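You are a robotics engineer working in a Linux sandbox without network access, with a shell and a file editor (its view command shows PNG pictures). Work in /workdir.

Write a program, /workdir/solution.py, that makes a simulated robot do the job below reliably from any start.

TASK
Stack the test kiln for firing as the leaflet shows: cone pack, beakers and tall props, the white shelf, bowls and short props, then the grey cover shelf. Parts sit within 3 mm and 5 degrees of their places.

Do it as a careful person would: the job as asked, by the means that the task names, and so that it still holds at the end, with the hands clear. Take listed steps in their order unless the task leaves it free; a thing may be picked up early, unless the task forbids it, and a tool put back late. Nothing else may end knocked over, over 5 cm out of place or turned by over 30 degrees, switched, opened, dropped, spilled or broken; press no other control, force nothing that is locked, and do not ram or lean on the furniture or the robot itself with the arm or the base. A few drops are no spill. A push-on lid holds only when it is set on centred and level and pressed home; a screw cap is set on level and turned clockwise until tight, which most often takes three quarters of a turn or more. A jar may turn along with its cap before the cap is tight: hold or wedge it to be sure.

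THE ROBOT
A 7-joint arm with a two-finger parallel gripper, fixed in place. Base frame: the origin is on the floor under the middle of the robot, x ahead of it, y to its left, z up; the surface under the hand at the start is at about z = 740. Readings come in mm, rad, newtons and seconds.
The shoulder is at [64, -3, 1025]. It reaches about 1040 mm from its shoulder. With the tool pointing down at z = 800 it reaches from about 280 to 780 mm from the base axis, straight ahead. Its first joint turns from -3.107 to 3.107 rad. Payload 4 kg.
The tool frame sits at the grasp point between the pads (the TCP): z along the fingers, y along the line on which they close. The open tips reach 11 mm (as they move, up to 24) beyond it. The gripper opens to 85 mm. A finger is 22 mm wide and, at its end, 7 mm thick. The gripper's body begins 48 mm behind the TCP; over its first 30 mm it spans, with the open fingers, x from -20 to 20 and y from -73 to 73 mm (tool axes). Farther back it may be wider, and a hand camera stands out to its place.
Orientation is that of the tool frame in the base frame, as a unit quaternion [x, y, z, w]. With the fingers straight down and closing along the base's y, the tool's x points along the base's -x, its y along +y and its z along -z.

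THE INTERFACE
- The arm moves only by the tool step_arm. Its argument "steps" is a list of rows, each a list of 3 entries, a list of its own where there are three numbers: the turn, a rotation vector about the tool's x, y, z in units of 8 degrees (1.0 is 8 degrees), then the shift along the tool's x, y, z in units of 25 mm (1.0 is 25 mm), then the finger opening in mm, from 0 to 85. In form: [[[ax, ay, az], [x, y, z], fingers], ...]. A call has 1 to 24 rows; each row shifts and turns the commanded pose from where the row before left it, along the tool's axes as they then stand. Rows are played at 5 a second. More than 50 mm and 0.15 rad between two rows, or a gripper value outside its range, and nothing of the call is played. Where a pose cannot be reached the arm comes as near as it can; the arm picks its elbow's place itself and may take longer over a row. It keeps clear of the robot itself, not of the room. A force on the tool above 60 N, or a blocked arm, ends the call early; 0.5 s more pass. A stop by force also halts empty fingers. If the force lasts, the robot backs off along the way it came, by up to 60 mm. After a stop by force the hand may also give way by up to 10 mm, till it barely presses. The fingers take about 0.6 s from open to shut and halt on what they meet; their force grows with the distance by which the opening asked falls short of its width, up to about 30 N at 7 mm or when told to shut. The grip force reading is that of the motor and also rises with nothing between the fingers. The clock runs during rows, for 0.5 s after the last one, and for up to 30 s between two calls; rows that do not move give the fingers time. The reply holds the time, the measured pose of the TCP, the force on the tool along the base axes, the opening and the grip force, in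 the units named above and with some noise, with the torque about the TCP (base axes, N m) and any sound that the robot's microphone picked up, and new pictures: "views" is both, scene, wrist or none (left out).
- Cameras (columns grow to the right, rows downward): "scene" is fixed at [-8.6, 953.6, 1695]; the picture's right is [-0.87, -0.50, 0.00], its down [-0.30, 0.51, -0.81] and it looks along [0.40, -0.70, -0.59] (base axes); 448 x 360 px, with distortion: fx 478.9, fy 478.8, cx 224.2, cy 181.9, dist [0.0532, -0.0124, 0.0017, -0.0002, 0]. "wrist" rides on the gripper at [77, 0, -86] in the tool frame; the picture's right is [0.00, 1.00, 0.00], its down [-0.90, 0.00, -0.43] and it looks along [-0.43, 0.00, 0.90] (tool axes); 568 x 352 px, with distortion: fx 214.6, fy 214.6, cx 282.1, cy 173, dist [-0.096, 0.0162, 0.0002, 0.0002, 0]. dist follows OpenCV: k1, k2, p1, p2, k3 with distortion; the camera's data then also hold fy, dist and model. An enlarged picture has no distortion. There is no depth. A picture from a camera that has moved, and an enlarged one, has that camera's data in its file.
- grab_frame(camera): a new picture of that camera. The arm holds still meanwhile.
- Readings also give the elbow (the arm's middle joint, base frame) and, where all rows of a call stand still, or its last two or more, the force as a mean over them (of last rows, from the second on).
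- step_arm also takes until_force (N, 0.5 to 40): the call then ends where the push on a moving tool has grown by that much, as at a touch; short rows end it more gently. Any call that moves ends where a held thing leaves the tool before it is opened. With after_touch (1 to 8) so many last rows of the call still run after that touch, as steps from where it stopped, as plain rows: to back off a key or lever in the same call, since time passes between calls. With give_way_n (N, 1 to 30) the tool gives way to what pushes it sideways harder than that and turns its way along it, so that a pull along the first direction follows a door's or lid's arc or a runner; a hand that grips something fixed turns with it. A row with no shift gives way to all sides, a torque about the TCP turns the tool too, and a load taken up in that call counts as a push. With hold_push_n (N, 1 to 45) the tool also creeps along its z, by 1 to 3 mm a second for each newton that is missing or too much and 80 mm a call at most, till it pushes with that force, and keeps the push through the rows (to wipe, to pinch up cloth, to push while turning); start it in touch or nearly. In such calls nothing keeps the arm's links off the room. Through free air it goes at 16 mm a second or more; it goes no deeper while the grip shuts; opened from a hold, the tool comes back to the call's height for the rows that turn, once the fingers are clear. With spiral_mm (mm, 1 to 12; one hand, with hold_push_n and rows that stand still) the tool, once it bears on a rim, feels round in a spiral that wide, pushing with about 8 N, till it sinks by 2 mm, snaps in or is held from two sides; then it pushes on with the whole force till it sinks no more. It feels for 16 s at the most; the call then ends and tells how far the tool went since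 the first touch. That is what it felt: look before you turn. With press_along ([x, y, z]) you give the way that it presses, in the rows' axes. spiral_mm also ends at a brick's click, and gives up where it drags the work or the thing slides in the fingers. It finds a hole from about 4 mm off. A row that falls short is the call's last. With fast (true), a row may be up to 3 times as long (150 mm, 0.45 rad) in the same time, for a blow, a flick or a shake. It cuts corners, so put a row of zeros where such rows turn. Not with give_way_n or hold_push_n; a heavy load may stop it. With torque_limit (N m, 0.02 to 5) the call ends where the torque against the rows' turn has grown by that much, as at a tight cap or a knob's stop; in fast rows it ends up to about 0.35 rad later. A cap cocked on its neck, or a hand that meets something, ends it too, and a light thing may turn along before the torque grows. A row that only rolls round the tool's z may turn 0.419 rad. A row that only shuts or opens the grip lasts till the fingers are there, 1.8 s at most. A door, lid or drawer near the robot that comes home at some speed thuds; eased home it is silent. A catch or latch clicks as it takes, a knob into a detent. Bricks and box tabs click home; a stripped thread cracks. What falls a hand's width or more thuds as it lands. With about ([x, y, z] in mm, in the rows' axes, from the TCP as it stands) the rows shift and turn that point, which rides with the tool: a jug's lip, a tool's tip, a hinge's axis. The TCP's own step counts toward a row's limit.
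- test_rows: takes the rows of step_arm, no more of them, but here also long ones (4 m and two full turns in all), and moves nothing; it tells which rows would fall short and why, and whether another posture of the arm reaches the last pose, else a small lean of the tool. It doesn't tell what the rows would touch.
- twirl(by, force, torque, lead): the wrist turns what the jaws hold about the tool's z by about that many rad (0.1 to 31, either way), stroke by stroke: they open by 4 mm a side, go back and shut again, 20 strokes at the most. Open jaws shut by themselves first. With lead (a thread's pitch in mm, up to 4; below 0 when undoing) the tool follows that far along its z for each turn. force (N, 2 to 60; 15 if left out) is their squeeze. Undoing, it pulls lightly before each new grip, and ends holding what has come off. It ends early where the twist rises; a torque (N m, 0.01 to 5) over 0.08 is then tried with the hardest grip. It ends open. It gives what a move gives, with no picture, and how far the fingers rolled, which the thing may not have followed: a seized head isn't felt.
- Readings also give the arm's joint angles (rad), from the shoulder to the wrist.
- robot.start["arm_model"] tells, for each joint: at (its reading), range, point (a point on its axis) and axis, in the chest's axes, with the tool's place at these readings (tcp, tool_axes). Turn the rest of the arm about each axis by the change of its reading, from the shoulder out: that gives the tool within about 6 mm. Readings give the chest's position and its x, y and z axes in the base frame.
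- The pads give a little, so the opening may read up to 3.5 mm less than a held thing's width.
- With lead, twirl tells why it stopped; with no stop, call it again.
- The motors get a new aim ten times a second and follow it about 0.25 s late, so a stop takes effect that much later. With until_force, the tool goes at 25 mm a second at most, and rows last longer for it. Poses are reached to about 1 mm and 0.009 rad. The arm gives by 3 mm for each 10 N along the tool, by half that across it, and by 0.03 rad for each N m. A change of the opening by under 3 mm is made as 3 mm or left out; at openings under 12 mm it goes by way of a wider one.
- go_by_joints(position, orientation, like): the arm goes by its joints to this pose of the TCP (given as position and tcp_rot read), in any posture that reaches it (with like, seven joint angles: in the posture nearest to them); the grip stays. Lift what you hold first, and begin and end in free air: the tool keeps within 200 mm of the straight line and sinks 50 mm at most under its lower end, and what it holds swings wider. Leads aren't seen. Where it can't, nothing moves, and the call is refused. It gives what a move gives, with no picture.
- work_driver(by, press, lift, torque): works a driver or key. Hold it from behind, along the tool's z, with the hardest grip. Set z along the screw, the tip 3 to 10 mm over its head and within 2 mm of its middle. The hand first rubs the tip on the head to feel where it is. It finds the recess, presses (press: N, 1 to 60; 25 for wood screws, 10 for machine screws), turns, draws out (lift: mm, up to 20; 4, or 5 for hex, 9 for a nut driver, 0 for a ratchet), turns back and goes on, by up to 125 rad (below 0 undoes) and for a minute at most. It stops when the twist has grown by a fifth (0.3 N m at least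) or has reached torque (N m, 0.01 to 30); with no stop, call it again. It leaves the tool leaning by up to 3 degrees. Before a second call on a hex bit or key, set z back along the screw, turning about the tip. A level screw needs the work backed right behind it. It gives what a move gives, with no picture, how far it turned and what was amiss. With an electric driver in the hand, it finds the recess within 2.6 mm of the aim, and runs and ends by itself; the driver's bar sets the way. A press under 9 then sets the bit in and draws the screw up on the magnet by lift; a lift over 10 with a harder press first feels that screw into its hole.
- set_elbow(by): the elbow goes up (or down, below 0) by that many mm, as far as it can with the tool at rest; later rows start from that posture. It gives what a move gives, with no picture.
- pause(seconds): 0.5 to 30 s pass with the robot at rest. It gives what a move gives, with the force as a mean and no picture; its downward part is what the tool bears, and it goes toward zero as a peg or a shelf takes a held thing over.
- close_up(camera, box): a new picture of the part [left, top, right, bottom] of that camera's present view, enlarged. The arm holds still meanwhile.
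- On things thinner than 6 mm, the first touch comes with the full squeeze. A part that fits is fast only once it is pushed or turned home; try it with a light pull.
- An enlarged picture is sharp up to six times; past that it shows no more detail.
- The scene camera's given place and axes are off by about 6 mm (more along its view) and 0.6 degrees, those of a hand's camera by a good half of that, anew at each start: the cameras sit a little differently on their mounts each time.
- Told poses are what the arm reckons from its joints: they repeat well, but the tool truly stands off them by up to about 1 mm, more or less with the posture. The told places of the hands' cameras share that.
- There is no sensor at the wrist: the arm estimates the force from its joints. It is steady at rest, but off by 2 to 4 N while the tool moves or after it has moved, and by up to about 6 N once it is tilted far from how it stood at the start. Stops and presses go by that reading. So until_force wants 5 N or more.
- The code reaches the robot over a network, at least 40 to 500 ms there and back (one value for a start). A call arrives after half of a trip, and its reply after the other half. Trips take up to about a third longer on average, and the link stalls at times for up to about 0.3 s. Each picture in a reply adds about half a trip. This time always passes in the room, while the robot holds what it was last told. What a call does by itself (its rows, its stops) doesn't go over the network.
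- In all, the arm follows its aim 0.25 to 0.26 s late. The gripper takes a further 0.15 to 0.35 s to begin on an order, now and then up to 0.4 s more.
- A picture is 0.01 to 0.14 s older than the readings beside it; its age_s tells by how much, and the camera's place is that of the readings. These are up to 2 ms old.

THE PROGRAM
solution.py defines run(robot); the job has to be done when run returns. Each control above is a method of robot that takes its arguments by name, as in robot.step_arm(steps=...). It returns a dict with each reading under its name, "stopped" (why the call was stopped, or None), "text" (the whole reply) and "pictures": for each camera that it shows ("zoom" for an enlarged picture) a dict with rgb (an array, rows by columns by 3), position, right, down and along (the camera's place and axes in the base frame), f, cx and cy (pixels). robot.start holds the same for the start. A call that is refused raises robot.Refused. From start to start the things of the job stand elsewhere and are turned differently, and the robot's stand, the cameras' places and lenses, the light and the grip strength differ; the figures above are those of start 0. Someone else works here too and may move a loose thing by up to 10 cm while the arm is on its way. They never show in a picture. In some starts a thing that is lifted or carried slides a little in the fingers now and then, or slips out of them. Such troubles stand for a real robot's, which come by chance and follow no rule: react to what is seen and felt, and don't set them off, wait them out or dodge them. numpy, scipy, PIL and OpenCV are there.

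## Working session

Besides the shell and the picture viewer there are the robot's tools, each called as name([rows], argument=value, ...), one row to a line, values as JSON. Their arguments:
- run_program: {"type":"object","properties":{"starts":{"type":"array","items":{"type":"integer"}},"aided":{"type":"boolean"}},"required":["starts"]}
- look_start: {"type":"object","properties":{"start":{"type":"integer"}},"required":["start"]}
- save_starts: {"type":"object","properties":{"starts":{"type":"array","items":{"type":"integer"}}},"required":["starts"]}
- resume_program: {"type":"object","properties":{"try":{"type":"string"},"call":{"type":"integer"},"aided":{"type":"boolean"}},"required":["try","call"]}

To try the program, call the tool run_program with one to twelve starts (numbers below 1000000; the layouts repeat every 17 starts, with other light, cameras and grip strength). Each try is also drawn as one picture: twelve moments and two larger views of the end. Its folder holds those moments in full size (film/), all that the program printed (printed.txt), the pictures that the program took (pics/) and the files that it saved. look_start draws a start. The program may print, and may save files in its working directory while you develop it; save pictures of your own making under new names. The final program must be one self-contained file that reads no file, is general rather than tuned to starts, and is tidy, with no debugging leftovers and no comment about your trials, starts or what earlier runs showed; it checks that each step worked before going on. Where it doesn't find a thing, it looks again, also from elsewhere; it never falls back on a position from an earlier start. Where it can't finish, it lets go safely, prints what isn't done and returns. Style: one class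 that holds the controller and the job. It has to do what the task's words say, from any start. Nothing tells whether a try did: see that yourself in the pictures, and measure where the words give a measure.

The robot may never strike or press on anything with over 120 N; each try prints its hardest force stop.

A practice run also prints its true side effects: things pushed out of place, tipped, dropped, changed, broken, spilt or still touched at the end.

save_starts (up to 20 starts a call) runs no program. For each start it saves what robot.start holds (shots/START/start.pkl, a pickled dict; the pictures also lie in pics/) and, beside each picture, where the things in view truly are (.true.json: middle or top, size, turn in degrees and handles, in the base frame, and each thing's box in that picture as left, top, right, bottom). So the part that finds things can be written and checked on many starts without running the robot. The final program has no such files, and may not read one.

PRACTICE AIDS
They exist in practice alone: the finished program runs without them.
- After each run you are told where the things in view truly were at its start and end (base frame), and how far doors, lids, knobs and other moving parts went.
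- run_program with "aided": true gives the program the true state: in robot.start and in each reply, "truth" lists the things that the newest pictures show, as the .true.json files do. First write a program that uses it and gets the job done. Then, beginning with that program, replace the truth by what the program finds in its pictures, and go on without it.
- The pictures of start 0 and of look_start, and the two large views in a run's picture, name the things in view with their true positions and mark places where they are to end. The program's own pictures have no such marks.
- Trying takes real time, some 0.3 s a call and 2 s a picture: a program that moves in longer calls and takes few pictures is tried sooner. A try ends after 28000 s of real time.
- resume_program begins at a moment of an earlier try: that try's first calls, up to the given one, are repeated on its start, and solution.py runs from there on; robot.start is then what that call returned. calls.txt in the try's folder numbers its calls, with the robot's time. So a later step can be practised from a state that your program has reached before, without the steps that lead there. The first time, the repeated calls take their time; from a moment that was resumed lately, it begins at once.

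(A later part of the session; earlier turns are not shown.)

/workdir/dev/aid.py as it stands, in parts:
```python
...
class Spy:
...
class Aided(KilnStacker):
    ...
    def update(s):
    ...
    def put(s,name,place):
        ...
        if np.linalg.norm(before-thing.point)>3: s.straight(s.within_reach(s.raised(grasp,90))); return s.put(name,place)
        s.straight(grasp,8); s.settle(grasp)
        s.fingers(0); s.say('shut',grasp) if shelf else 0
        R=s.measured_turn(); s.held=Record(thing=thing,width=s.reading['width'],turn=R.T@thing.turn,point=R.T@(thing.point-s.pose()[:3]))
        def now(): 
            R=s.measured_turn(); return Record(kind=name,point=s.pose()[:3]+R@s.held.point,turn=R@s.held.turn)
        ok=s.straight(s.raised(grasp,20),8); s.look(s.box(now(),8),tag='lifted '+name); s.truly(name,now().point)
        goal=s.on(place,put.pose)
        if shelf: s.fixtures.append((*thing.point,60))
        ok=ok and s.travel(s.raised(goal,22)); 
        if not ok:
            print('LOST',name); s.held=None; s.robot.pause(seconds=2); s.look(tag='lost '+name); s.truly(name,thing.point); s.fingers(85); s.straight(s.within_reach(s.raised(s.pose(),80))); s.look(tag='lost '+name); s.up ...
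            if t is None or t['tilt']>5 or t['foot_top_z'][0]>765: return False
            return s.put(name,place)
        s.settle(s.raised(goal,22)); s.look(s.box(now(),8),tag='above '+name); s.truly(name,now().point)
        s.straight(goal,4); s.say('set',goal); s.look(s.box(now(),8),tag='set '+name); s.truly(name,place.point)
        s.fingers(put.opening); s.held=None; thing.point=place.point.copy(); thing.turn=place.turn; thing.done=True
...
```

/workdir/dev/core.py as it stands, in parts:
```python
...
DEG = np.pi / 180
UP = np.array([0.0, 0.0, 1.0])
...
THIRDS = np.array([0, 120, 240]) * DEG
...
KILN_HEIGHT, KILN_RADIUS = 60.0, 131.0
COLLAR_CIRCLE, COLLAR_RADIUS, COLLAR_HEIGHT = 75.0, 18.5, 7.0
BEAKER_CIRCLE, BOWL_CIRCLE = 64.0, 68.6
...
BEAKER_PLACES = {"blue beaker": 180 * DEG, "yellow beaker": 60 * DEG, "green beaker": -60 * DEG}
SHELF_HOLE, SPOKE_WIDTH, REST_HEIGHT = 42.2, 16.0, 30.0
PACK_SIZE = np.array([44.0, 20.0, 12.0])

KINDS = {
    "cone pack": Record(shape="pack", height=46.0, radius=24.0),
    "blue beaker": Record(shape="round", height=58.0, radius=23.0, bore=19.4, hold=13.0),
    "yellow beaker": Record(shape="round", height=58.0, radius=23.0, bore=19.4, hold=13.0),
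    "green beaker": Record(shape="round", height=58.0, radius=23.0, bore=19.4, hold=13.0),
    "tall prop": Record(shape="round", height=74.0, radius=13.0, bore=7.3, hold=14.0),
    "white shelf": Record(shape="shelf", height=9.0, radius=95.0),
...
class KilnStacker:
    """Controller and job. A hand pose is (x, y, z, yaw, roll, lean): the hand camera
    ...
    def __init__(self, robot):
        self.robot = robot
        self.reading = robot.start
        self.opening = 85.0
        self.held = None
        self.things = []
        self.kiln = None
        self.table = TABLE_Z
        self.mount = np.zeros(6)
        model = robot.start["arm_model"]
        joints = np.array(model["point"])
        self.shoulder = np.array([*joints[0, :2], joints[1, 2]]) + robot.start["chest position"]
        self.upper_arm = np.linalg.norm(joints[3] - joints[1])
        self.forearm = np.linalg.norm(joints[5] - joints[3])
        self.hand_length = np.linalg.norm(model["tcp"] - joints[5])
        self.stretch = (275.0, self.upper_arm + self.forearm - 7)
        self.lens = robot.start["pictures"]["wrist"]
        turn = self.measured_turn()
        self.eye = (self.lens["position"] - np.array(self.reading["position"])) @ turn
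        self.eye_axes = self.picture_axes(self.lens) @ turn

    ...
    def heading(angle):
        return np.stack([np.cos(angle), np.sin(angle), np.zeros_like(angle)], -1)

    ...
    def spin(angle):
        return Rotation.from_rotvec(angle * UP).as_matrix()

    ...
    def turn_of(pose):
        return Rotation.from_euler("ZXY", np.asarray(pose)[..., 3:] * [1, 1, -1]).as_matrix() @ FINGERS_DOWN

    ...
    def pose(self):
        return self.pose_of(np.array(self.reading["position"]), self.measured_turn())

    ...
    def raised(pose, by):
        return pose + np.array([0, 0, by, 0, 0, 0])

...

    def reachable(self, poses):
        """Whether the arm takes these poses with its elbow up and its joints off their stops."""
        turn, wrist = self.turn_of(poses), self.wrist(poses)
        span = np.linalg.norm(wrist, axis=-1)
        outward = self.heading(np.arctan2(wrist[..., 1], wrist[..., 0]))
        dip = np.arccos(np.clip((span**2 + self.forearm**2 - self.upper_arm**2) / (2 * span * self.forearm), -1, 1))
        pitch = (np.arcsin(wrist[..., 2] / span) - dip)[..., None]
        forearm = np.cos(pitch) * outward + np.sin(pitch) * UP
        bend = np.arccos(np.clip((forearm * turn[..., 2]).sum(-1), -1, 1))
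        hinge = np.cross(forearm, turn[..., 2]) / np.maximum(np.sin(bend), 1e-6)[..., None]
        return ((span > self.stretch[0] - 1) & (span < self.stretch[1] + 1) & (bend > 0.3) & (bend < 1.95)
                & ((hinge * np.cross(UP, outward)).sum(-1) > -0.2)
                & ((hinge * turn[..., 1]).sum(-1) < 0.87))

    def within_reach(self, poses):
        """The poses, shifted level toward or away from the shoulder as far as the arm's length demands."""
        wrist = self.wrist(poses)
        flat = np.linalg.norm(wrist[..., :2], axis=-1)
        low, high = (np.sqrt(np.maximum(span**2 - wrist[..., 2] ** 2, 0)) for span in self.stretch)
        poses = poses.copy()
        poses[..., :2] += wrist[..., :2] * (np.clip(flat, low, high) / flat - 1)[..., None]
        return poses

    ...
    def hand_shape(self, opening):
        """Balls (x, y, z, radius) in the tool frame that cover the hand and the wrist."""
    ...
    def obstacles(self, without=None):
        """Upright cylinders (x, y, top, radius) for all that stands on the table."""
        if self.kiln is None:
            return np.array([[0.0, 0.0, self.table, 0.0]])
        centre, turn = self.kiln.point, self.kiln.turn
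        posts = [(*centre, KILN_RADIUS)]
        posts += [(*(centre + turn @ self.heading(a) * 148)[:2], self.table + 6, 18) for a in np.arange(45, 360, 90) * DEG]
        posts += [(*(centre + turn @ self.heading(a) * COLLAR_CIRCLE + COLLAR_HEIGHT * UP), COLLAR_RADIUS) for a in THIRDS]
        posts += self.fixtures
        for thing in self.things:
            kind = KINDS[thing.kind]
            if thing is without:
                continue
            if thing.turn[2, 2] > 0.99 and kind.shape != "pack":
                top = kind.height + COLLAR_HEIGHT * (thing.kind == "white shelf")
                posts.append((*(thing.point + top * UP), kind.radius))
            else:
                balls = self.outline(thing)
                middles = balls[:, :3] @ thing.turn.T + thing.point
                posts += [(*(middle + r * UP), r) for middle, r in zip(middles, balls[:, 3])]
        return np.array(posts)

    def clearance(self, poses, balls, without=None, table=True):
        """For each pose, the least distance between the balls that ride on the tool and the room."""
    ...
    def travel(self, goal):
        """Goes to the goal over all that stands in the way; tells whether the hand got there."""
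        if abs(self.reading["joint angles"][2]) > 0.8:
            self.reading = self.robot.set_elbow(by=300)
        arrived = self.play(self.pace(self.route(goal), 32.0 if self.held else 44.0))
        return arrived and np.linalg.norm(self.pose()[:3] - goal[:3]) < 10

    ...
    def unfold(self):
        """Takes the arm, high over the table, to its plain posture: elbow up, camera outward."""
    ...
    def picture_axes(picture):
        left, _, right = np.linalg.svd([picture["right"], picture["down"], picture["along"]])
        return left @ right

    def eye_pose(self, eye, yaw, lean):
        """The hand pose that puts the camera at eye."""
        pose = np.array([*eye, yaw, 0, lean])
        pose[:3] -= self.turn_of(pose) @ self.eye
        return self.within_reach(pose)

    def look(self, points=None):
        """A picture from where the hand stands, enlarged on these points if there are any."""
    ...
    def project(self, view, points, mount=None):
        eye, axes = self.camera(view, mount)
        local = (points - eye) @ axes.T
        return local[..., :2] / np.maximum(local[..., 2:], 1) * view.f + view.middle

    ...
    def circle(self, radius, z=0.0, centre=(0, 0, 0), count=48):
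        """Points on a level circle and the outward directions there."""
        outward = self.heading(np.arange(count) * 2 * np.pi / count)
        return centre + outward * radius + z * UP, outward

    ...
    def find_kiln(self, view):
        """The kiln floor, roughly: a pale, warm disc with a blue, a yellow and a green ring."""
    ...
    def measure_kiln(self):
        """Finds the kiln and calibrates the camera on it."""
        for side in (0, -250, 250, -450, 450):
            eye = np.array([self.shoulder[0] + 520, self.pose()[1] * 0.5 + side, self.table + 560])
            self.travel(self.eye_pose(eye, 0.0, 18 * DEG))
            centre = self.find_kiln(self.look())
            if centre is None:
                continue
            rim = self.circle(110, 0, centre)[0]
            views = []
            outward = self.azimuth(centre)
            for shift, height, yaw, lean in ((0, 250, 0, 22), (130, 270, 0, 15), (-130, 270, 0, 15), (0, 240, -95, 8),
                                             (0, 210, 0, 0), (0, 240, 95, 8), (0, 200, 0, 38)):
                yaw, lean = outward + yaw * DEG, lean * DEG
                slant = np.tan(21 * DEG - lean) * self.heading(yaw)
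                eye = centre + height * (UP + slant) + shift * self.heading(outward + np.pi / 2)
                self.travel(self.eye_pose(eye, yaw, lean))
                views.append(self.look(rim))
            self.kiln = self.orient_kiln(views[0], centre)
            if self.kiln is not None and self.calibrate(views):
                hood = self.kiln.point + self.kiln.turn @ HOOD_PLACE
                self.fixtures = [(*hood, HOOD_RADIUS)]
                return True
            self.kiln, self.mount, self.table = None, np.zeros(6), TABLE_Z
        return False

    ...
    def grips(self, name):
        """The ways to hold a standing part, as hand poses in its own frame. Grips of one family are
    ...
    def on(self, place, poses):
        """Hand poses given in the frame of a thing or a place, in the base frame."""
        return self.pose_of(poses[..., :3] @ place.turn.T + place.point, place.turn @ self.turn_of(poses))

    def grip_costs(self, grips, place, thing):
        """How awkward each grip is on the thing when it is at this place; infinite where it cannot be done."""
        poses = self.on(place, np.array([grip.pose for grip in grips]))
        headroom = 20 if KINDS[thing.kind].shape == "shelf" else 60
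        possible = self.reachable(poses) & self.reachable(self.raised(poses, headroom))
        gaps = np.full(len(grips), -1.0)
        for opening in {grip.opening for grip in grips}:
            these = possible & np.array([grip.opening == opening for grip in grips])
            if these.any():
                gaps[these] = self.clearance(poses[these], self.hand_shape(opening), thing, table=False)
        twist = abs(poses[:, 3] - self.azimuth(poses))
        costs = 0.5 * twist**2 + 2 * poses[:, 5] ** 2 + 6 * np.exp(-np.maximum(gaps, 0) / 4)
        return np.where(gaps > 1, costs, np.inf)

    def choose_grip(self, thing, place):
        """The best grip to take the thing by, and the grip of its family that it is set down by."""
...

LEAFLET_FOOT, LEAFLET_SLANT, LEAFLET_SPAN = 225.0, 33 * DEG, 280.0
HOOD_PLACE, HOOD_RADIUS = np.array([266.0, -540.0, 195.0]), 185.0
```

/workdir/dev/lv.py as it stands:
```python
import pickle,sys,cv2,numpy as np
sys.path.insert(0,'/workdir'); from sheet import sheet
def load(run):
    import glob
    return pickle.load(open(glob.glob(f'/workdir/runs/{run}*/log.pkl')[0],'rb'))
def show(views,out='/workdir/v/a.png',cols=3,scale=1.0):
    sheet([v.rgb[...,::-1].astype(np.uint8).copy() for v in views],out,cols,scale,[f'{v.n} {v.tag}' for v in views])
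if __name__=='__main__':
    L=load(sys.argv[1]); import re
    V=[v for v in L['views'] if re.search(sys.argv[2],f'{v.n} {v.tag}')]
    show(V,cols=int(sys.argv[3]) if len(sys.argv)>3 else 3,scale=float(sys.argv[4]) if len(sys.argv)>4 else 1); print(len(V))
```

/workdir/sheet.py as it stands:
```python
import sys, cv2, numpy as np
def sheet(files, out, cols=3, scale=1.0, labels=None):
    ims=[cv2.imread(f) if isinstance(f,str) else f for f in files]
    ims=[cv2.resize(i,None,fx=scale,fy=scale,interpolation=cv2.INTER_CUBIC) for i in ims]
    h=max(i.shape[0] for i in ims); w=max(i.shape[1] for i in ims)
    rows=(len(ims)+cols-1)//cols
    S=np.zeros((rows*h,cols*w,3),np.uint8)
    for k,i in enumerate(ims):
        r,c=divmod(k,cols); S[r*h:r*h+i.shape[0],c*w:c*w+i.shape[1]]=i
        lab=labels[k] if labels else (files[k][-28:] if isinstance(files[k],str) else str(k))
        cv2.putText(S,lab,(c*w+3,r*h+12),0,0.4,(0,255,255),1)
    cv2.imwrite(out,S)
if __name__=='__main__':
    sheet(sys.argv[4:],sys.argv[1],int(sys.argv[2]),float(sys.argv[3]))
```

View /workdir/v/a.png

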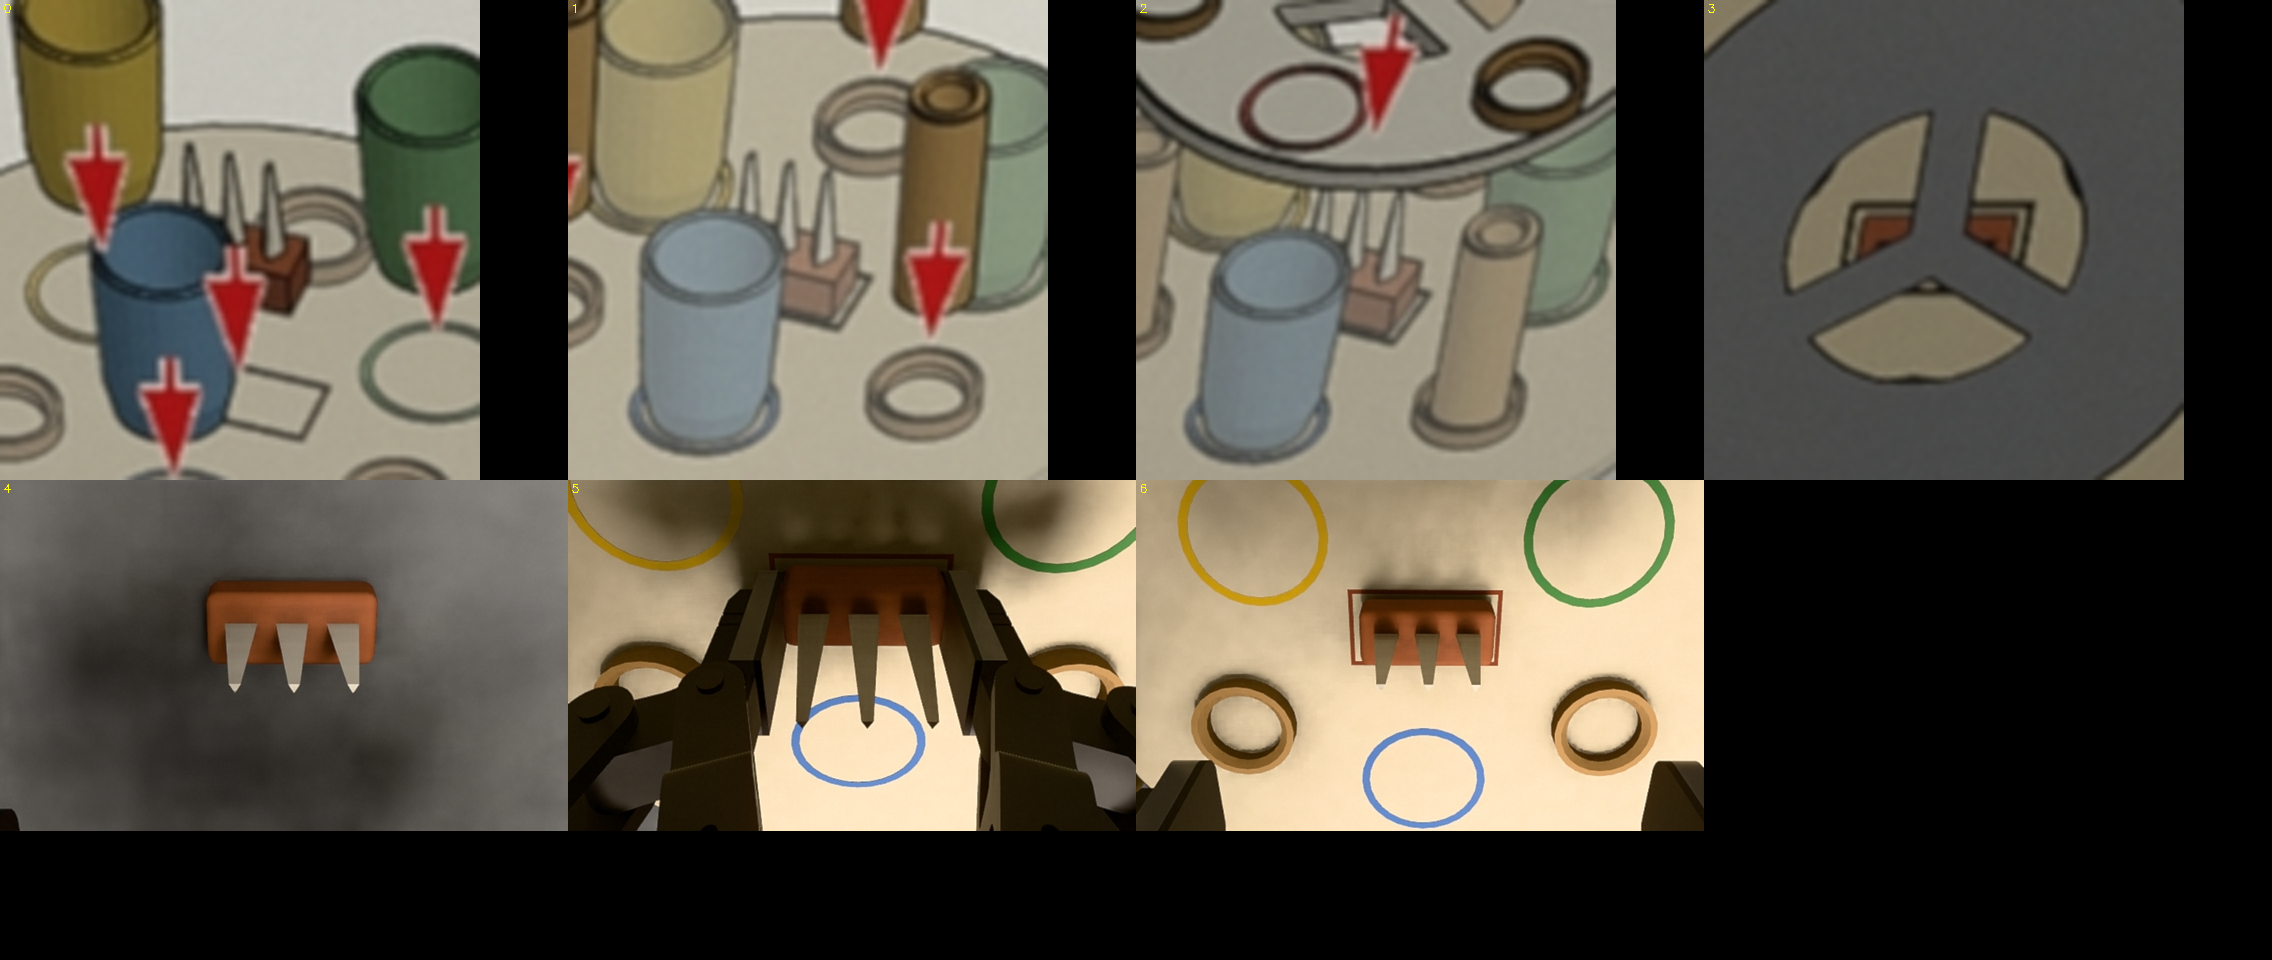

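```bash
cd /workdir && sed -i 's/COLLAR_HEIGHT = 75.0, 18.5/COLLAR_HEIGHT = 76.0, 18.5/; s/self.upper_arm + self.forearm - 7)/self.upper_arm + self.forearm - 27)/' dev/core.py && sed -i 's/at(75,/at(COLLAR_CIRCLE,/g' dev/aid.py && cat > dev/feas.py <<'E'
import sys,pickle,json,glob,time
exec(open('/workdir/dev/core.py').read()); exec(open('/workdir/dev/aid.py').read())
for S in range(17):
    st=pickle.load(open(f'/workdir/shots/{S}/start.pkl','rb'))
    T=[]
    for f in sorted(glob.glob(f'/workdir/shots/{S}/pics/*.true.json')):
        t=json.load(open(f)); T+=t if isinstance(t,list) else t['things']
    r=Record(start=st,Refused=Exception); a=Aided(Spy(r)); a.robot.truth=T; a.update()
    leaf=[t for t in T if 'leaflet' in t['name']]; hood=[t for t in T if 'hood' in t['name']]
    k=[t for t in T if 'base' in t['name'] or 'floor' in t['name']]
    ky={0:-80,1:0,2:120,3:-200,4:-80,5:-280,6:70,7:-180,8:-170,9:0,10:-240,11:-160,12:20,13:130,14:20,15:-180,16:150}[S]
    if hood: ky=hood[0]['centre'][1]+540
    K=a.kiln=Record(point=np.array([640.,ky,800]),turn=np.eye(3)); a.fixtures=[(*(K.point+HOOD_PLACE),HOOD_RADIUS)]
    s=a
    def at(r,a,z,yaw=0): return Record(point=K.point+K.turn@s.heading(np.float64(a))*r+z*UP,turn=K.turn@s.spin(yaw))
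    jobs=[('cone pack',at(0,0,0,-90*DEG))]+[(n,at(64,a,0)) for n,a in BEAKER_PLACES.items()]+[('tall prop',at(76,a,0)) for a in THIRDS]
    jobs+=[('white shelf',at(0,0,74))]+[('bowl',at(BOWL_CIRCLE,a+np.pi,83)) for a in THIRDS]+[('short prop',at(76,a,83)) for a in THIRDS]+[('grey shelf',at(0,0,133))]
    out=[]
    for n,p in jobs:
        c=[t for t in s.things if t.kind==n and not t.done]
        if not c: out.append('-'); continue
        t=max(c,key=lambda t:np.linalg.norm(t.point-s.shoulder)); g=s.choose_grip(t,p)
        out.append('NONE '+n+str(t.point) if g is None else '%d'%round(g[0].pose[5]/DEG)); t.point,t.turn,t.done=p.point,p.turn,True
    print(S,ky,bool(hood),' '.join(out))
E
python3 dev/feas.py
```

```text
0 -80 False 0 0 0 0 0 0 0 10 0 0 0 NONE short prop[ 795. -144.  740.] 0 0 20
1 0 False 25 0 0 0 20 0 0 10 0 NONE bowl[ 625. -134.  740.] 0 5 0 0 10
2 120 False -5 0 0 0 0 0 0 25 10 0 5 5 0 0 7
3 -200 False - 0 0 0 15 0 0 2 0 5 0 20 0 - 18
4 -80 False 0 0 0 0 5 0 0 2 20 0 0 20 0 0 12
5 -280 False 0 0 0 5 10 0 0 5 0 10 0 40 25 10 35
6 70 False 0 0 0 0 20 20 0 20 0 0 -5 15 0 0 2
7 -180 False NONE cone pack[ 601. -322.  740.] 0 0 0 15 0 0 5 0 5 0 35 10 0 28
8 -170 False 0 0 0 5 5 0 0 2 35 10 0 5 0 0 22
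9 0 False -10 0 0 0 20 0 0 2 10 5 0 5 0 25 12
10 -240 False 5 0 0 0 15 0 5 2 0 5 0 40 5 10 20
11 -160 False 0 -5 0 0 15 0 0 2 25 10 0 5 0 5 25
12 20 False -5 0 5 0 0 0 0 18 5 0 0 NONE short prop[793.  33. 740.] 0 0 12
13 130 False 15 0 -5 0 10 0 0 25 0 0 0 NONE short prop[790. 123. 740.] 0 0 2
14 20 False -5 0 0 5 5 0 0 18 0 0 0 5 0 - 12
15 -180 False - 0 0 0 5 0 0 5 20 NONE bowl[ 794. -140.  740.] 0 5 0 -5 25
16 150 False NONE cone pack[ 684. -378.  740.] 0 0 0 10 10 0 20 0 0 -5 10 0 0 2
```

```bash
cd /workdir && python3 - <<'E'
import pickle,numpy as np
exec(open('/workdir/dev/core.py').read())
out={}
for S in range(17):
    st=pickle.load(open(f'shots/{S}/start.pkl','rb')); a=KilnStacker(Record(start=st))
    p=st['pictures']['scene']; h,w=p['rgb'].shape[:2]
    K=np.array([[p['f'],0,p['cx']],[0,p['f'],p['cy']],[0,0,1]])
    rgb=cv2.undistort(p['rgb'],K,np.array(p['dist']))
    v=Record(rgb=rgb.astype(np.float32),eye=np.array(p['position']),axes=a.picture_axes(p),f=p['f'],middle=K[:2,2])
    a.unhidden=lambda v:np.ones(v.rgb.shape[:2],np.float32)
    c=a.find_kiln(v); print(S,c)
E
```

```text
0 [638. -84. 800.]
1 [650.  52. 800.]
2 [646. 104. 800.]
3 [ 598. -160.  800.]
4 [630. -68. 800.]
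5 [ 638. -260.  800.]
6 [610.  88. 800.]
7 [ 698. -180.  800.]
8 [ 610. -220.  800.]
9 [642.  44. 800.]
10 [ 634. -304.  800.]
11 [ 642. -212.  800.]
12 [630.  20. 800.]
13 [630. 116. 800.]
14 [578.  88. 800.]
15 [ 606. -168.  800.]
16 [614. 120. 800.]
```

```bash
cd /workdir && python3 - <<'E'
s=open('dev/core.py').read()
s=s.replace("self.stretch = (275.0, self.upper_arm + self.forearm - 27)\n        ","")
s=s.replace('''    def reachable(self, poses):
        """Whether the arm takes these poses with its elbow up and its joints off their stops."""
        turn, wrist = self.turn_of(poses), self.wrist(poses)
''','''    def stretch(self, load):
        """The least and the greatest distance from shoulder to wrist; a shelf is too heavy for a straight arm."""
        heavy = load is not None and KINDS[load.kind].shape == "shelf"
        return 275.0, self.upper_arm + self.forearm - (27 if heavy else 7)

    def reachable(self, poses, load=None):
        """Whether the arm takes these poses with its elbow up and its joints off their stops."""
        turn, wrist = self.turn_of(poses), self.wrist(poses)
        least, most = self.stretch(load)
''')
s=s.replace("(span > self.stretch[0] - 1) & (span < self.stretch[1] + 1)","(span > least - 1) & (span < most + 1)")
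s=s.replace("for span in self.stretch)","for span in self.stretch(self.held and self.held.thing))")
s=s.replace("self.reachable(poses) & self.reachable(self.raised(poses, headroom))","self.reachable(poses, thing) & self.reachable(self.raised(poses, headroom), thing)")
s=s.replace('''        costs = 0.5 * twist**2 + 2 * poses[:, 5] ** 2 + 6 * np.exp(-np.maximum(gaps, 0) / 4)
''','''        strain = np.maximum(np.linalg.norm(self.wrist(poses), axis=1) - self.stretch(None)[1] + 20, 0) / 40
        costs = 0.5 * twist**2 + 2 * poses[:, 5] ** 2 + strain + 6 * np.exp(-np.maximum(gaps, 0) / 4)
''')
open('dev/core.py','w').write(s)
s=open('dev/feas.py').read()
s=s.replace("ky={0:-80,1:0,2:120,3:-200,4:-80,5:-280,6:70,7:-180,8:-170,9:0,10:-240,11:-160,12:20,13:130,14:20,15:-180,16:150}[S]","ky={0:-80,1:50,2:120,3:-180,4:-70,5:-280,6:70,7:-180,8:-180,9:20,10:-280,11:-180,12:20,13:120,14:20,15:-180,16:120}[S]")
open('dev/feas.py','w').write(s)
E
python3 dev/feas.py
```

```text
0 -80 False 0 0 0 0 0 0 0 10 0 0 0 NONE short prop[ 795. -144.  740.] 0 0 20
1 50 False 25 0 0 0 15 0 0 10 0 0 0 10 0 0 10
2 120 False -5 0 0 0 0 0 0 25 5 0 5 5 0 0 7
3 -180 False - 0 0 0 10 0 0 2 0 0 0 5 0 - 18
4 -70 False 0 0 0 0 5 0 0 2 20 0 0 20 0 0 12
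5 -280 False 0 0 0 5 5 0 0 5 0 10 0 30 20 5 35
6 70 False 0 0 0 0 20 15 0 20 0 0 -5 15 0 0 2
7 -180 False NONE cone pack[ 601. -322.  740.] 0 0 0 15 0 0 5 0 0 0 30 5 0 28
8 -180 False 0 0 0 5 0 0 0 2 30 5 0 5 0 0 22
9 20 False -10 0 0 0 15 0 0 2 10 0 0 0 0 10 12
10 -280 False 5 0 0 5 15 0 0 2 0 5 0 35 5 0 20
11 -180 False 0 -5 0 0 10 0 0 2 20 10 0 5 0 5 25
12 20 False -5 0 5 0 0 0 0 18 5 0 0 NONE short prop[793.  33. 740.] 0 0 12
13 120 False 10 0 -5 0 10 0 0 25 0 0 0 NONE short prop[790. 123. 740.] 0 0 2
14 20 False -10 0 0 5 5 0 0 18 0 0 0 0 0 - 12
15 -180 False - 0 0 0 0 0 0 5 20 NONE bowl[ 794. -140.  740.] 0 5 0 -5 25
16 120 False NONE cone pack[ 684. -378.  740.] 0 0 0 10 10 0 20 0 0 -5 5 0 0 2
```

```bash
cd /workdir && python3 - <<'E'
import sys; sys.path.insert(0,'dev')
import lv,cv2
from sheet import sheet
L=lv.load('007'); seen={}
for v in L['views']:
    for t in v.truth:
        if t['name'] not in seen: seen[t['name']]=t
for n,t in seen.items(): print(t)
import glob
sheet(['shots/16/pics/'+f.split('/')[-1] for f in sorted(glob.glob('shots/16/pics/*scene.png'))]+sorted(glob.glob('shots/7/pics/*scene.png')),'v/a.png',2,2)
E
```

```text
{'name': 'tall kiln prop', 'centre': [550.0, -136.0, 777.0], 'size': [26.0, 25.0, 74.0], 'yaw': 180.0, 'tilt': 0, 'foot_top_z': [740.0, 814.0]}
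{'name': 'short kiln prop', 'centre': [574.0, -522.0, 765.0], 'size': [26.0, 25.0, 50.0], 'yaw': 104.0, 'tilt': 0, 'foot_top_z': [740.0, 790.0]}
{'name': 'white kiln shelf', 'centre': [765.0, -15.0, 774.0], 'size': [190.0, 187.0, 23.0], 'yaw': -90.0, 'tilt': 0, 'foot_top_z': [763.0, 786.0]}
{'name': 'grey cover shelf', 'centre': [765.0, -545.0, 771.0], 'size': [190.0, 187.0, 16.0], 'yaw': -90.0, 'tilt': 0, 'foot_top_z': [763.0, 779.0]}
{'name': 'blue beaker', 'centre': [418.0, -28.0, 769.0], 'size': [46.0, 44.0, 58.0], 'yaw': 106.0, 'tilt': 0, 'foot_top_z': [740.0, 798.0]}
{'name': 'small pink bowl', 'centre': [520.0, -460.0, 756.0], 'size': [46.0, 44.0, 32.0], 'yaw': -4.0, 'tilt': 0, 'foot_top_z': [740.0, 772.0]}
{'name': 'green beaker', 'centre': [623.0, 19.0, 769.0], 'size': [46.0, 44.0, 58.0], 'yaw': -126.0, 'tilt': 0, 'foot_top_z': [740.0, 798.0]}
{'name': 'yellow beaker', 'centre': [541.0, -57.0, 769.0], 'size': [46.0, 44.0, 58.0], 'yaw': -85.0, 'tilt': 0, 'foot_top_z': [740.0, 798.0]}
{'name': 'cone pack', 'centre': [353.0, -477.0, 763.0], 'size': [44.0, 20.0, 46.0], 'yaw': 109.0, 'tilt': 0, 'foot_top_z': [740.0, 786.0]}
{'name': 'shelf rest', 'centre': [765.0, -15.0, 755.0], 'size': [120.0, 120.0, 30.0], 'yaw': -90.0, 'tilt': 0, 'foot_top_z': [740.0, 770.0]}
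{'name': 'leaflet', 'centre': [974.0, -246.0, 873.0], 'size': [420.0, 193.0, 265.0], 'yaw': -89.0, 'tilt': 0, 'foot_top_z': [740.0, 1005.0]}
```

View /workdir/v/a.png

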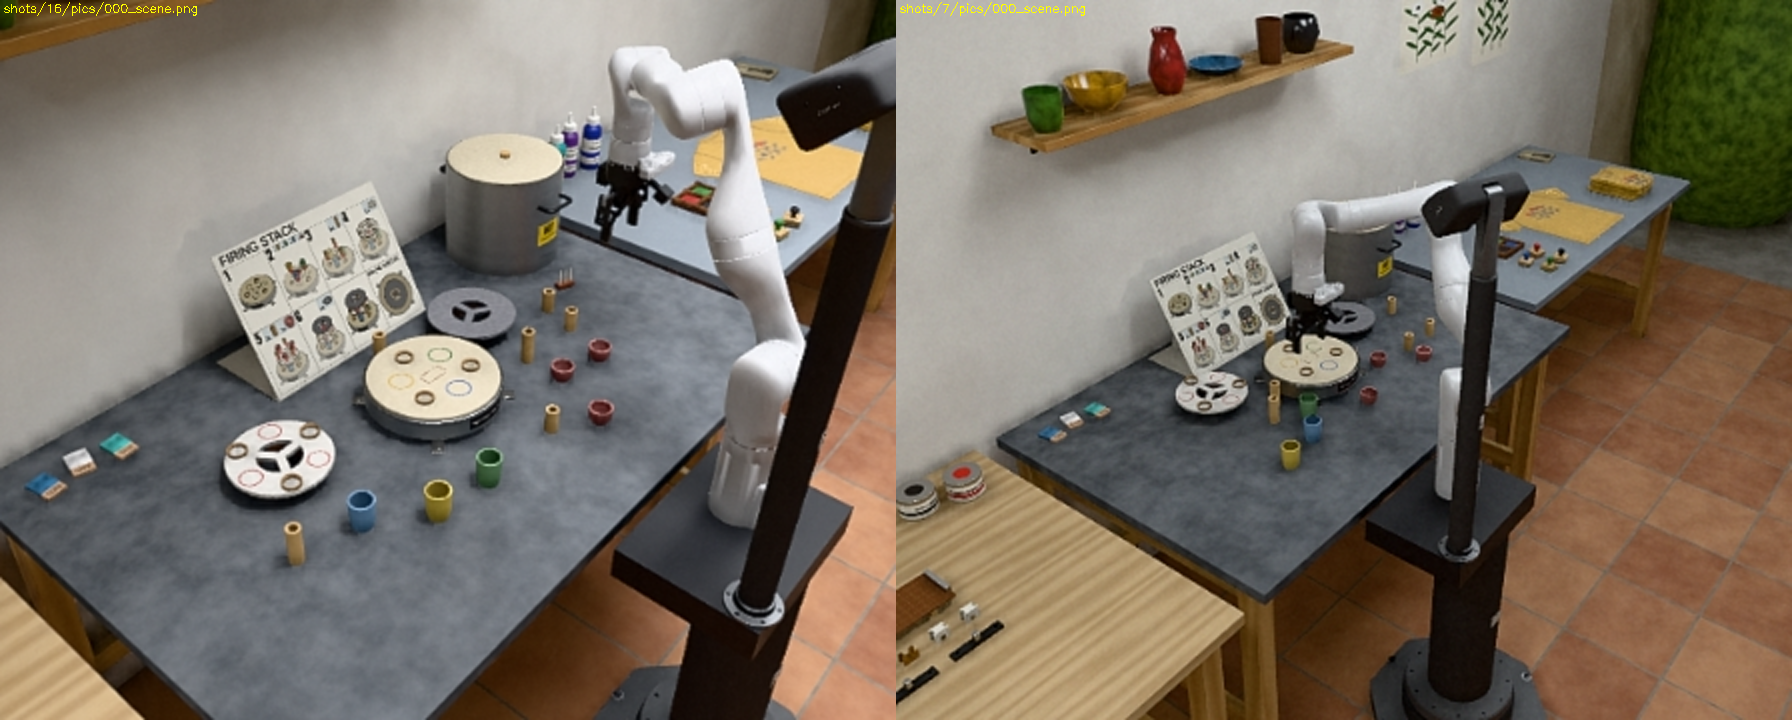

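```bash
cd /workdir && cat > dev/e6.py <<'E'
def run(robot):
    s=Aided(Spy(robot)); s.unfold(); print(s.measure_kiln(),s.kiln.point); K=s.kiln
    for off,yaw,lean in (([60,-540,470],0,25),([-60,-300,260],-40,65),([-100,-540,300],0,65),([150,-500,440],-20,20)):
        s.travel(s.eye_pose(K.point+off,yaw*DEG,lean*DEG)); s.look(tag='hood'); print([t for t in s.robot.truth if 'hood' in t['name']])
    pickle.dump(dict(views=s.views,mount=s.mount,kiln=s.kiln,start={k:v for k,v in robot.start.items()}),open('log.pkl','wb'))
E
cat dev/core.py dev/aid.py dev/e6.py > solution.py
```

```text
(no output)
```

run_program(starts=[16], aided=true)

```text
start 16: the program ran to its end; ended at 69 s after 27 calls; force stops 0; side effects: none; picture: runs/011_start16/film.png
truly, at the start (base frame, mm): tall kiln prop middle [578.0, -98.0, 777.0], turned -26.0 degrees; tall kiln prop middle [797.0, 106.0, 777.0], turned 52.0 degrees; tall kiln prop middle [534.0, 567.0, 777.0], turned -148.0 degrees; short kiln prop middle [656.0, -275.0, 765.0], turned 75.0 degrees; short kiln prop middle [414.0, 44.0, 765.0], turned 151.0 degrees; short kiln prop middle [577.0, -249.0, 765.0], turned -84.0 degrees; white kiln shelf middle [706.0, 449.0, 774.0], turned -56.0 degrees; grey cover shelf middle [743.0, -117.0, 771.0], turned -92.0 degrees; blue beaker middle [508.0, 445.0, 769.0], turned -50.0 degrees; small pink bowl middle [360.0, -38.0, 756.0], turned -2.0 degrees; green beaker middle [414.0, 228.0, 769.0], turned 2.0 degrees; small pink bowl middle [490.0, -97.0, 756.0], turned 139.0 degrees; yellow beaker middle [428.0, 345.0, 769.0], turned -107.0 degrees; small pink bowl middle [472.0, -202.0, 756.0], turned -107.0 degrees; cone pack middle [684.0,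 -378.0, 763.0], turned 71.0 degrees; shelf rest middle [743.0, -117.0, 755.0], turned -92.0 degrees
truly, at the end (base frame, mm): tall kiln prop middle [578.0, -98.0, 777.0], turned -26.0 degrees; tall kiln prop middle [797.0, 106.0, 777.0], turned 52.0 degrees; tall kiln prop middle [534.0, 567.0, 777.0], turned -148.0 degrees; short kiln prop middle [656.0, -275.0, 765.0], turned 75.0 degrees; short kiln prop middle [414.0, 44.0, 765.0], turned 151.0 degrees; short kiln prop middle [577.0, -249.0, 765.0], turned -84.0 degrees; white kiln shelf middle [706.0, 449.0, 774.0], turned -56.0 degrees; grey cover shelf middle [743.0, -117.0, 771.0], turned -92.0 degrees; blue beaker middle [508.0, 445.0, 769.0], turned -50.0 degrees; small pink bowl middle [360.0, -38.0, 756.0], turned -2.0 degrees; green beaker middle [414.0, 228.0, 769.0], turned 2.0 degrees; small pink bowl middle [490.0, -97.0, 756.0], turned 139.0 degrees; yellow beaker middle [428.0, 345.0, 769.0], turned -107.0 degrees; small pink bowl middle [472.0, -202.0, 756.0], turned -107.0 degrees; cone pack middle [684.0, -378.0, 763.0], turned 71.0 degrees; kiln hood middle [900.0, -420.0, 865.0], turned -90.0 degrees
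True [639.74 120.9  799.67]
[{'name': 'kiln hood', 'centre': [900.0, -420.0, 865.0], 'size': [270.0, 346.0, 250.0], 'yaw': -90.0, 'tilt': 0, 'foot_top_z': [740.0, 990.0], 'handles': [[735.0, -420.0, 910.0], [1065.0, -420.0, 910.0]]}]
[]
[{'name': 'kiln hood', 'centre': [900.0, -420.0, 865.0], 'size': [270.0, 346.0, 250.0], 'yaw': -90.0, 'tilt': 0, 'foot_top_z': [740.0, 990.0], 'handles': [[735.0, -420.0, 910.0], [1065.0, -420.0, 910.0]]}]
   call 25 set_elbow 64.6 None ['out of reach, approached as far as the arm can: row 1'] [585.5, -417.7, 995.5] [-1.529, 0.86, -0.824, 1.674, -1.189, 0.405, 2.159] 85.3
[{'name': 'kiln hood', 'centre': [900.0, -420.0, 865.0], 'size': [270.0, 346.0, 250.0], 'yaw': -90.0, 'tilt': 0, 'foot_top_z': [740.0, 990.0], 'handles': [[735.0, -420.0, 910.0], [1065.0, -420.0, 910.0]]}]
```

```bash
cd /workdir && python3 - <<'E'
import sys; sys.path.insert(0,'dev')
import lv,cv2,numpy as np
from sheet import sheet
exec(open('dev/core.py').read())
L=lv.load('011'); a=KilnStacker(Record(start=L['start'])); a.mount=L['mount']
ims=[]
for v in L['views'][-4:]:
    im=cv2.resize(v.rgb[...,::-1],None,fx=1.7,fy=1.7,interpolation=cv2.INTER_CUBIC)
    P=np.vstack([a.circle(135,z,np.array([900,-420,0]))[0] for z in (740,975)]+[np.array([[735,-420+y,910] for y in range(-50,51,25)])])
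    for p in a.project(v,P): cv2.circle(im,tuple(((p+.5)*1.7).astype(int)),2,(0,0,255),-1)
    ims.append(im)
sheet(ims,'v/a.png',2,1)
E
```

```text
(no output)
```

View /workdir/v/a.png

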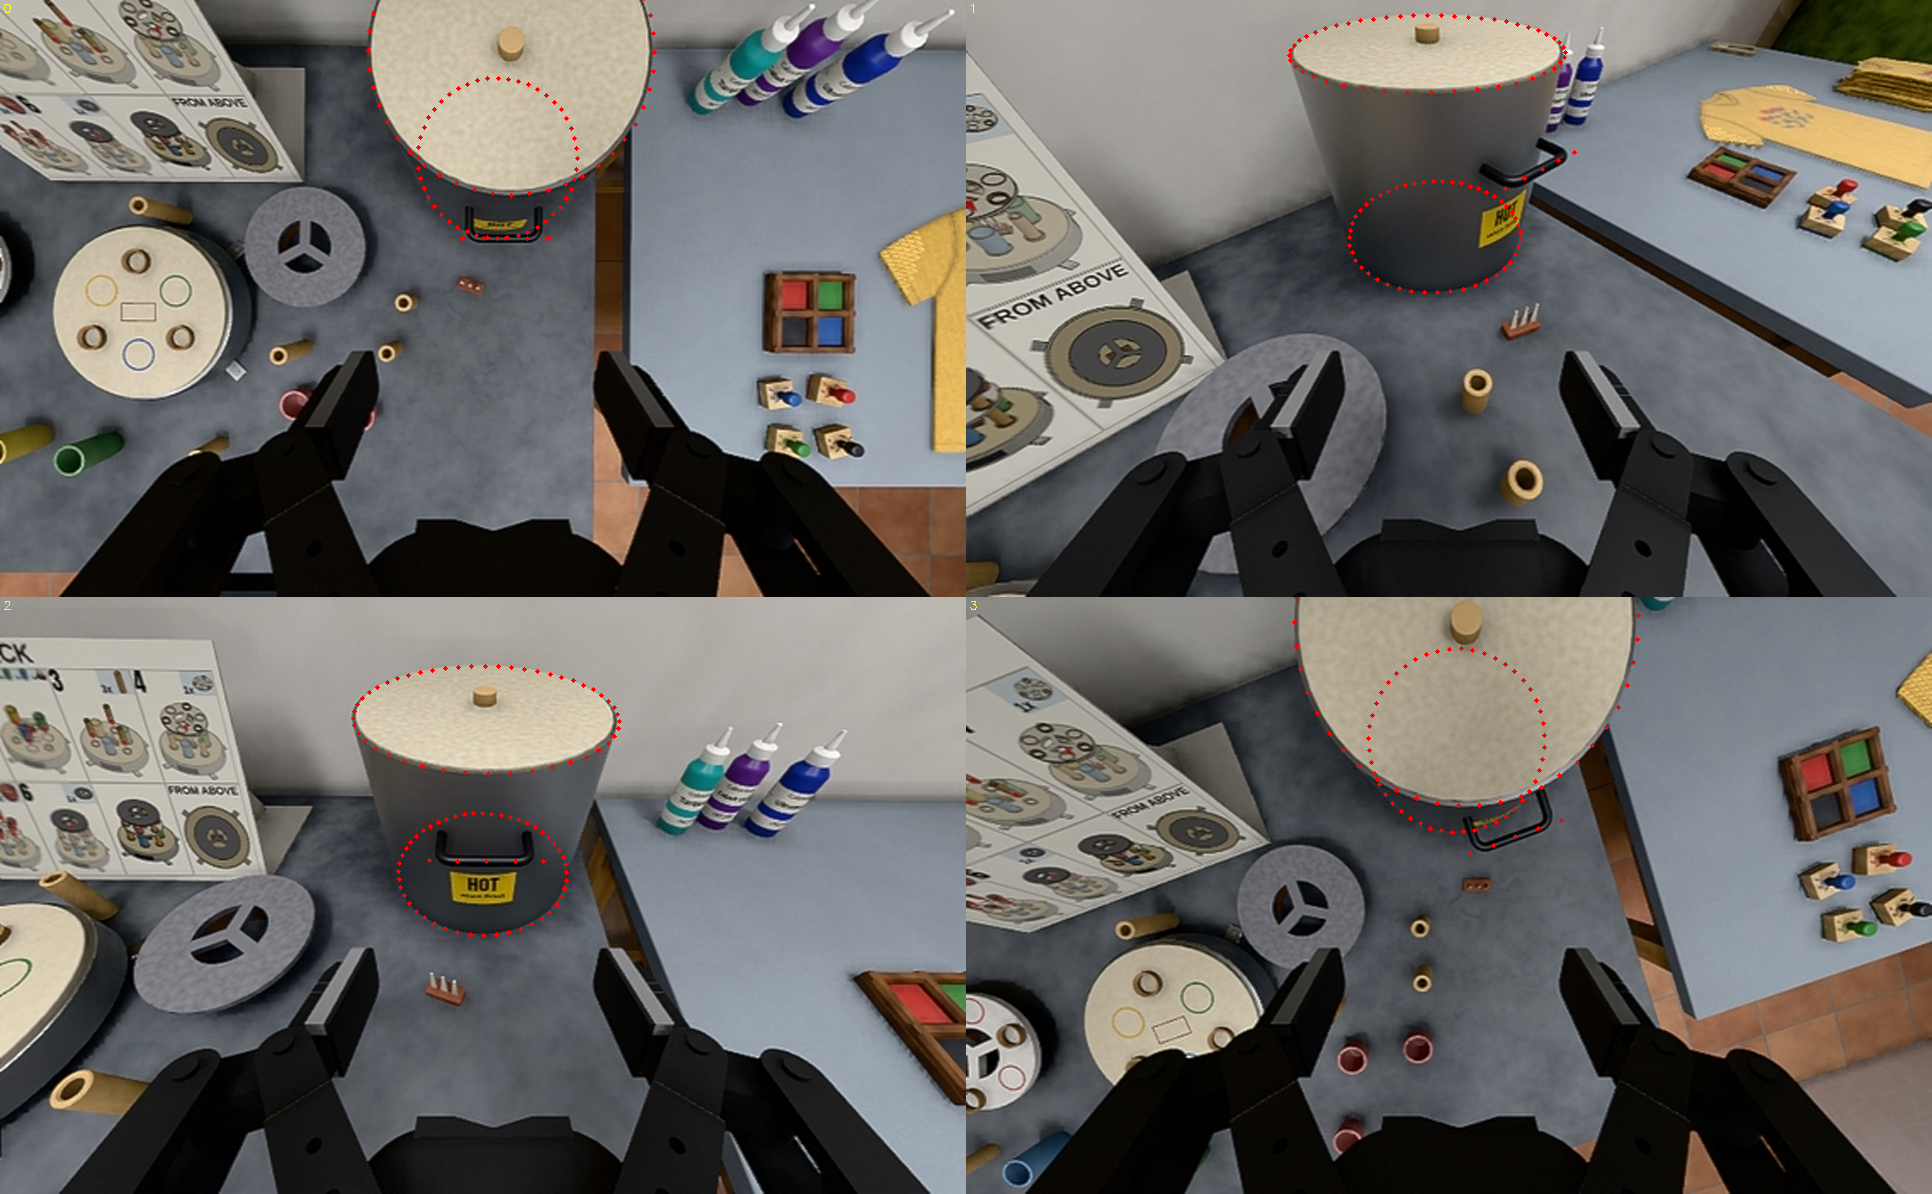

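```bash
cd /workdir && python3 - <<'E'
s=open('dev/core.py').read()
s=s.replace('''

LEAFLET_FOOT, LEAFLET_SLANT, LEAFLET_SPAN = 225.0, 33 * DEG, 280.0
HOOD_PLACE, HOOD_RADIUS = np.array([266.0, -540.0, 195.0]), 185.0
''','')
s=s.replace('''PACK_SIZE = np.array([44.0, 20.0, 12.0])
''','''PACK_SIZE = np.array([44.0, 20.0, 12.0])
LEAFLET_FOOT, LEAFLET_SLANT, LEAFLET_SPAN = 225.0, 33 * DEG, 280.0
# Upright cylinders (x, y, top, radius) in the kiln's frame: its body, collars and feet, its hood and the hood's handle.
FIXTURES = np.array([(0, 0, 0, KILN_RADIUS)]
                    + [(COLLAR_CIRCLE * np.cos(a), COLLAR_CIRCLE * np.sin(a), COLLAR_HEIGHT, COLLAR_RADIUS) for a in THIRDS]
                    + [(x, y, 6 - KILN_HEIGHT, 18) for x in (-105, 105) for y in (-105, 105)]
                    + [(260, -540, 192, 141)] + [(107, y, 120, 22) for y in (-570, -550, -530, -510)])
''')
a=s.index("        centre, turn = self.kiln.point, self.kiln.turn\n"); b=s.index("        for thing in self.things:\n            kind = KINDS[thing.kind]\n            if thing is without")
s=s[:a]+'''        posts = [(*(self.kiln.point + self.kiln.turn @ post[:3]), post[3]) for post in FIXTURES] + self.rests
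'''+s[b:]
s=s.replace('''                hood = self.kiln.point + self.kiln.turn @ HOOD_PLACE
                self.fixtures = [(*hood, HOOD_RADIUS)]
''','')
s=s.replace("        self.things = []\n","        self.things = []\n        self.rests = []\n")
open('dev/core.py','w').write(s)
s=open('dev/aid.py').read().replace("s.fixtures.append((*thing.point,60))","s.rests.append((*thing.point,60))"); open('dev/aid.py','w').write(s)
s=open('dev/feas.py').read().replace("; a.fixtures=[(*(K.point+HOOD_PLACE),HOOD_RADIUS)]","")
s=s.replace("        out.append('NONE","""        if g is None and len(sys.argv)>1:
            G=s.grips(n); P=s.on(t,np.array([x.pose for x in G])); R=s.reachable(P)&s.reachable(s.raised(P,60)); gaps=[s.clearance(P[i:i+1],s.hand_shape(x.opening),t,table=False)[0] for i,x in enumerate(G)]
            for i in np.argsort(gaps)[::-1][:3]: print('    any',P[i,3:]/DEG,R[i],gaps[i])
            for i in np.argsort(np.where(R,gaps,-99))[::-1][:3]: print('    reachable',P[i,3:]/DEG,R[i],gaps[i])
        out.append('NONE""")
open('dev/feas.py','w').write(s)
E
python3 dev/feas.py v
```

```text
    any [-21.   0. -10.] False 24.565292358398438
    any [159.   0.  25.] False 22.133182525634766
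    any [-31.   0. -10.] False 21.879287719726562
    reachable [19.  0. 10.] True -0.30736351013183594
    reachable [-61.   0.  10.] True -0.6846694946289062
    reachable [29. -0. 10.] True -1.1779117584228516
0 -80 False 0 0 0 0 0 0 0 10 0 0 0 NONE short prop[ 795. -144.  740.] 0 0 20
1 50 False 25 0 0 0 15 0 0 10 0 0 0 5 0 0 10
2 120 False -5 0 0 0 0 0 0 25 5 0 5 0 0 0 7
3 -180 False - 0 0 0 10 0 0 2 0 0 0 5 0 - 18
4 -70 False 0 0 0 0 5 0 0 2 20 0 0 15 0 0 12
5 -280 False 0 0 0 5 5 0 0 5 0 10 0 30 20 5 35
6 70 False 0 0 0 0 20 15 0 20 0 0 -5 5 0 0 2
    any [89. -0. 40.] False 1.968780517578125
    any [89.  0. 35.] False 1.5211029052734375
    any [89. -0. 45.] False 1.3786373138427734
    reachable [89.  0. 30.] True 1.15057373046875
    reachable [89.  0. 25.] True 0.8600311279296875
    reachable [89.  0. 20.] True 0.6517181396484375
7 -180 False NONE cone pack[ 601. -322.  740.] 0 0 0 15 0 0 5 0 0 0 30 5 0 28
8 -180 False 0 0 0 5 0 0 0 2 30 5 0 5 0 0 22
9 20 False -10 0 0 0 15 0 0 2 10 0 0 0 0 10 12
10 -280 False 5 0 0 5 15 0 0 2 0 5 0 35 5 0 20
11 -180 False 0 -5 0 0 10 0 0 2 20 10 0 5 0 5 25
    any [  0.   0. -10.] False 9.243560791015625
    any [ 10.   0. -10.] False 9.13507080078125
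    any [180.   0.  25.] False 7.0254364013671875
    reachable [-40.   0.   5.] True -6.228340148925781
    reachable [50.  0.  5.] True -6.342781066894531
    reachable [50.  0. 10.] True -7.515291213989258
12 20 False -5 0 5 0 0 0 0 18 5 0 0 NONE short prop[793.  33. 740.] 0 0 12
    any [ -2.   0. -10.] False 6.413482666015625
    any [  8.   0. -10.] False 5.008148193359375
    any [178.   0.  25.] False 4.201446533203125
    reachable [48.  0. 10.] True -10.82977294921875
    reachable [-132.    0.  -10.] True -10.82977294921875
    reachable [38.  0.  5.] True -11.755714416503906
13 120 False 0 0 -5 0 10 0 0 25 0 0 0 NONE short prop[790. 123. 740.] 0 0 2
14 20 False -10 0 0 5 5 0 0 18 0 0 0 0 0 - 12
    any [ 18.   0. -10.] False 16.5916748046875
    any [  8.   0. -10.] False 13.864845104652758
    any [-162.    0.   30.] False 12.014391629007903
    reachable [-12.   0.   5.] True -10.137748718261719
    reachable [-32.   0.  10.] True -10.4632568359375
    reachable [-22.   0.  10.] True -10.816085815429688
15 -180 False - 0 0 0 0 0 0 5 20 NONE bowl[ 794. -140.  740.] 0 5 0 -5 25
    any [-19.   0.  35.] False 15.206005096435547
    any [-19.  -0.  40.] False 13.166006088256836
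    any [-19.   0.  45.] False 10.550626754760742
    reachable [-19.   0.  30.] True 3.01190185546875
    reachable [-109.    0.   55.] True -1.0076637268066406
    reachable [-109.    0.   50.] True -1.8929214477539062
16 120 False NONE cone pack[ 684. -378.  740.] 0 0 0 10 10 0 20 0 0 -5 0 0 0 2
```

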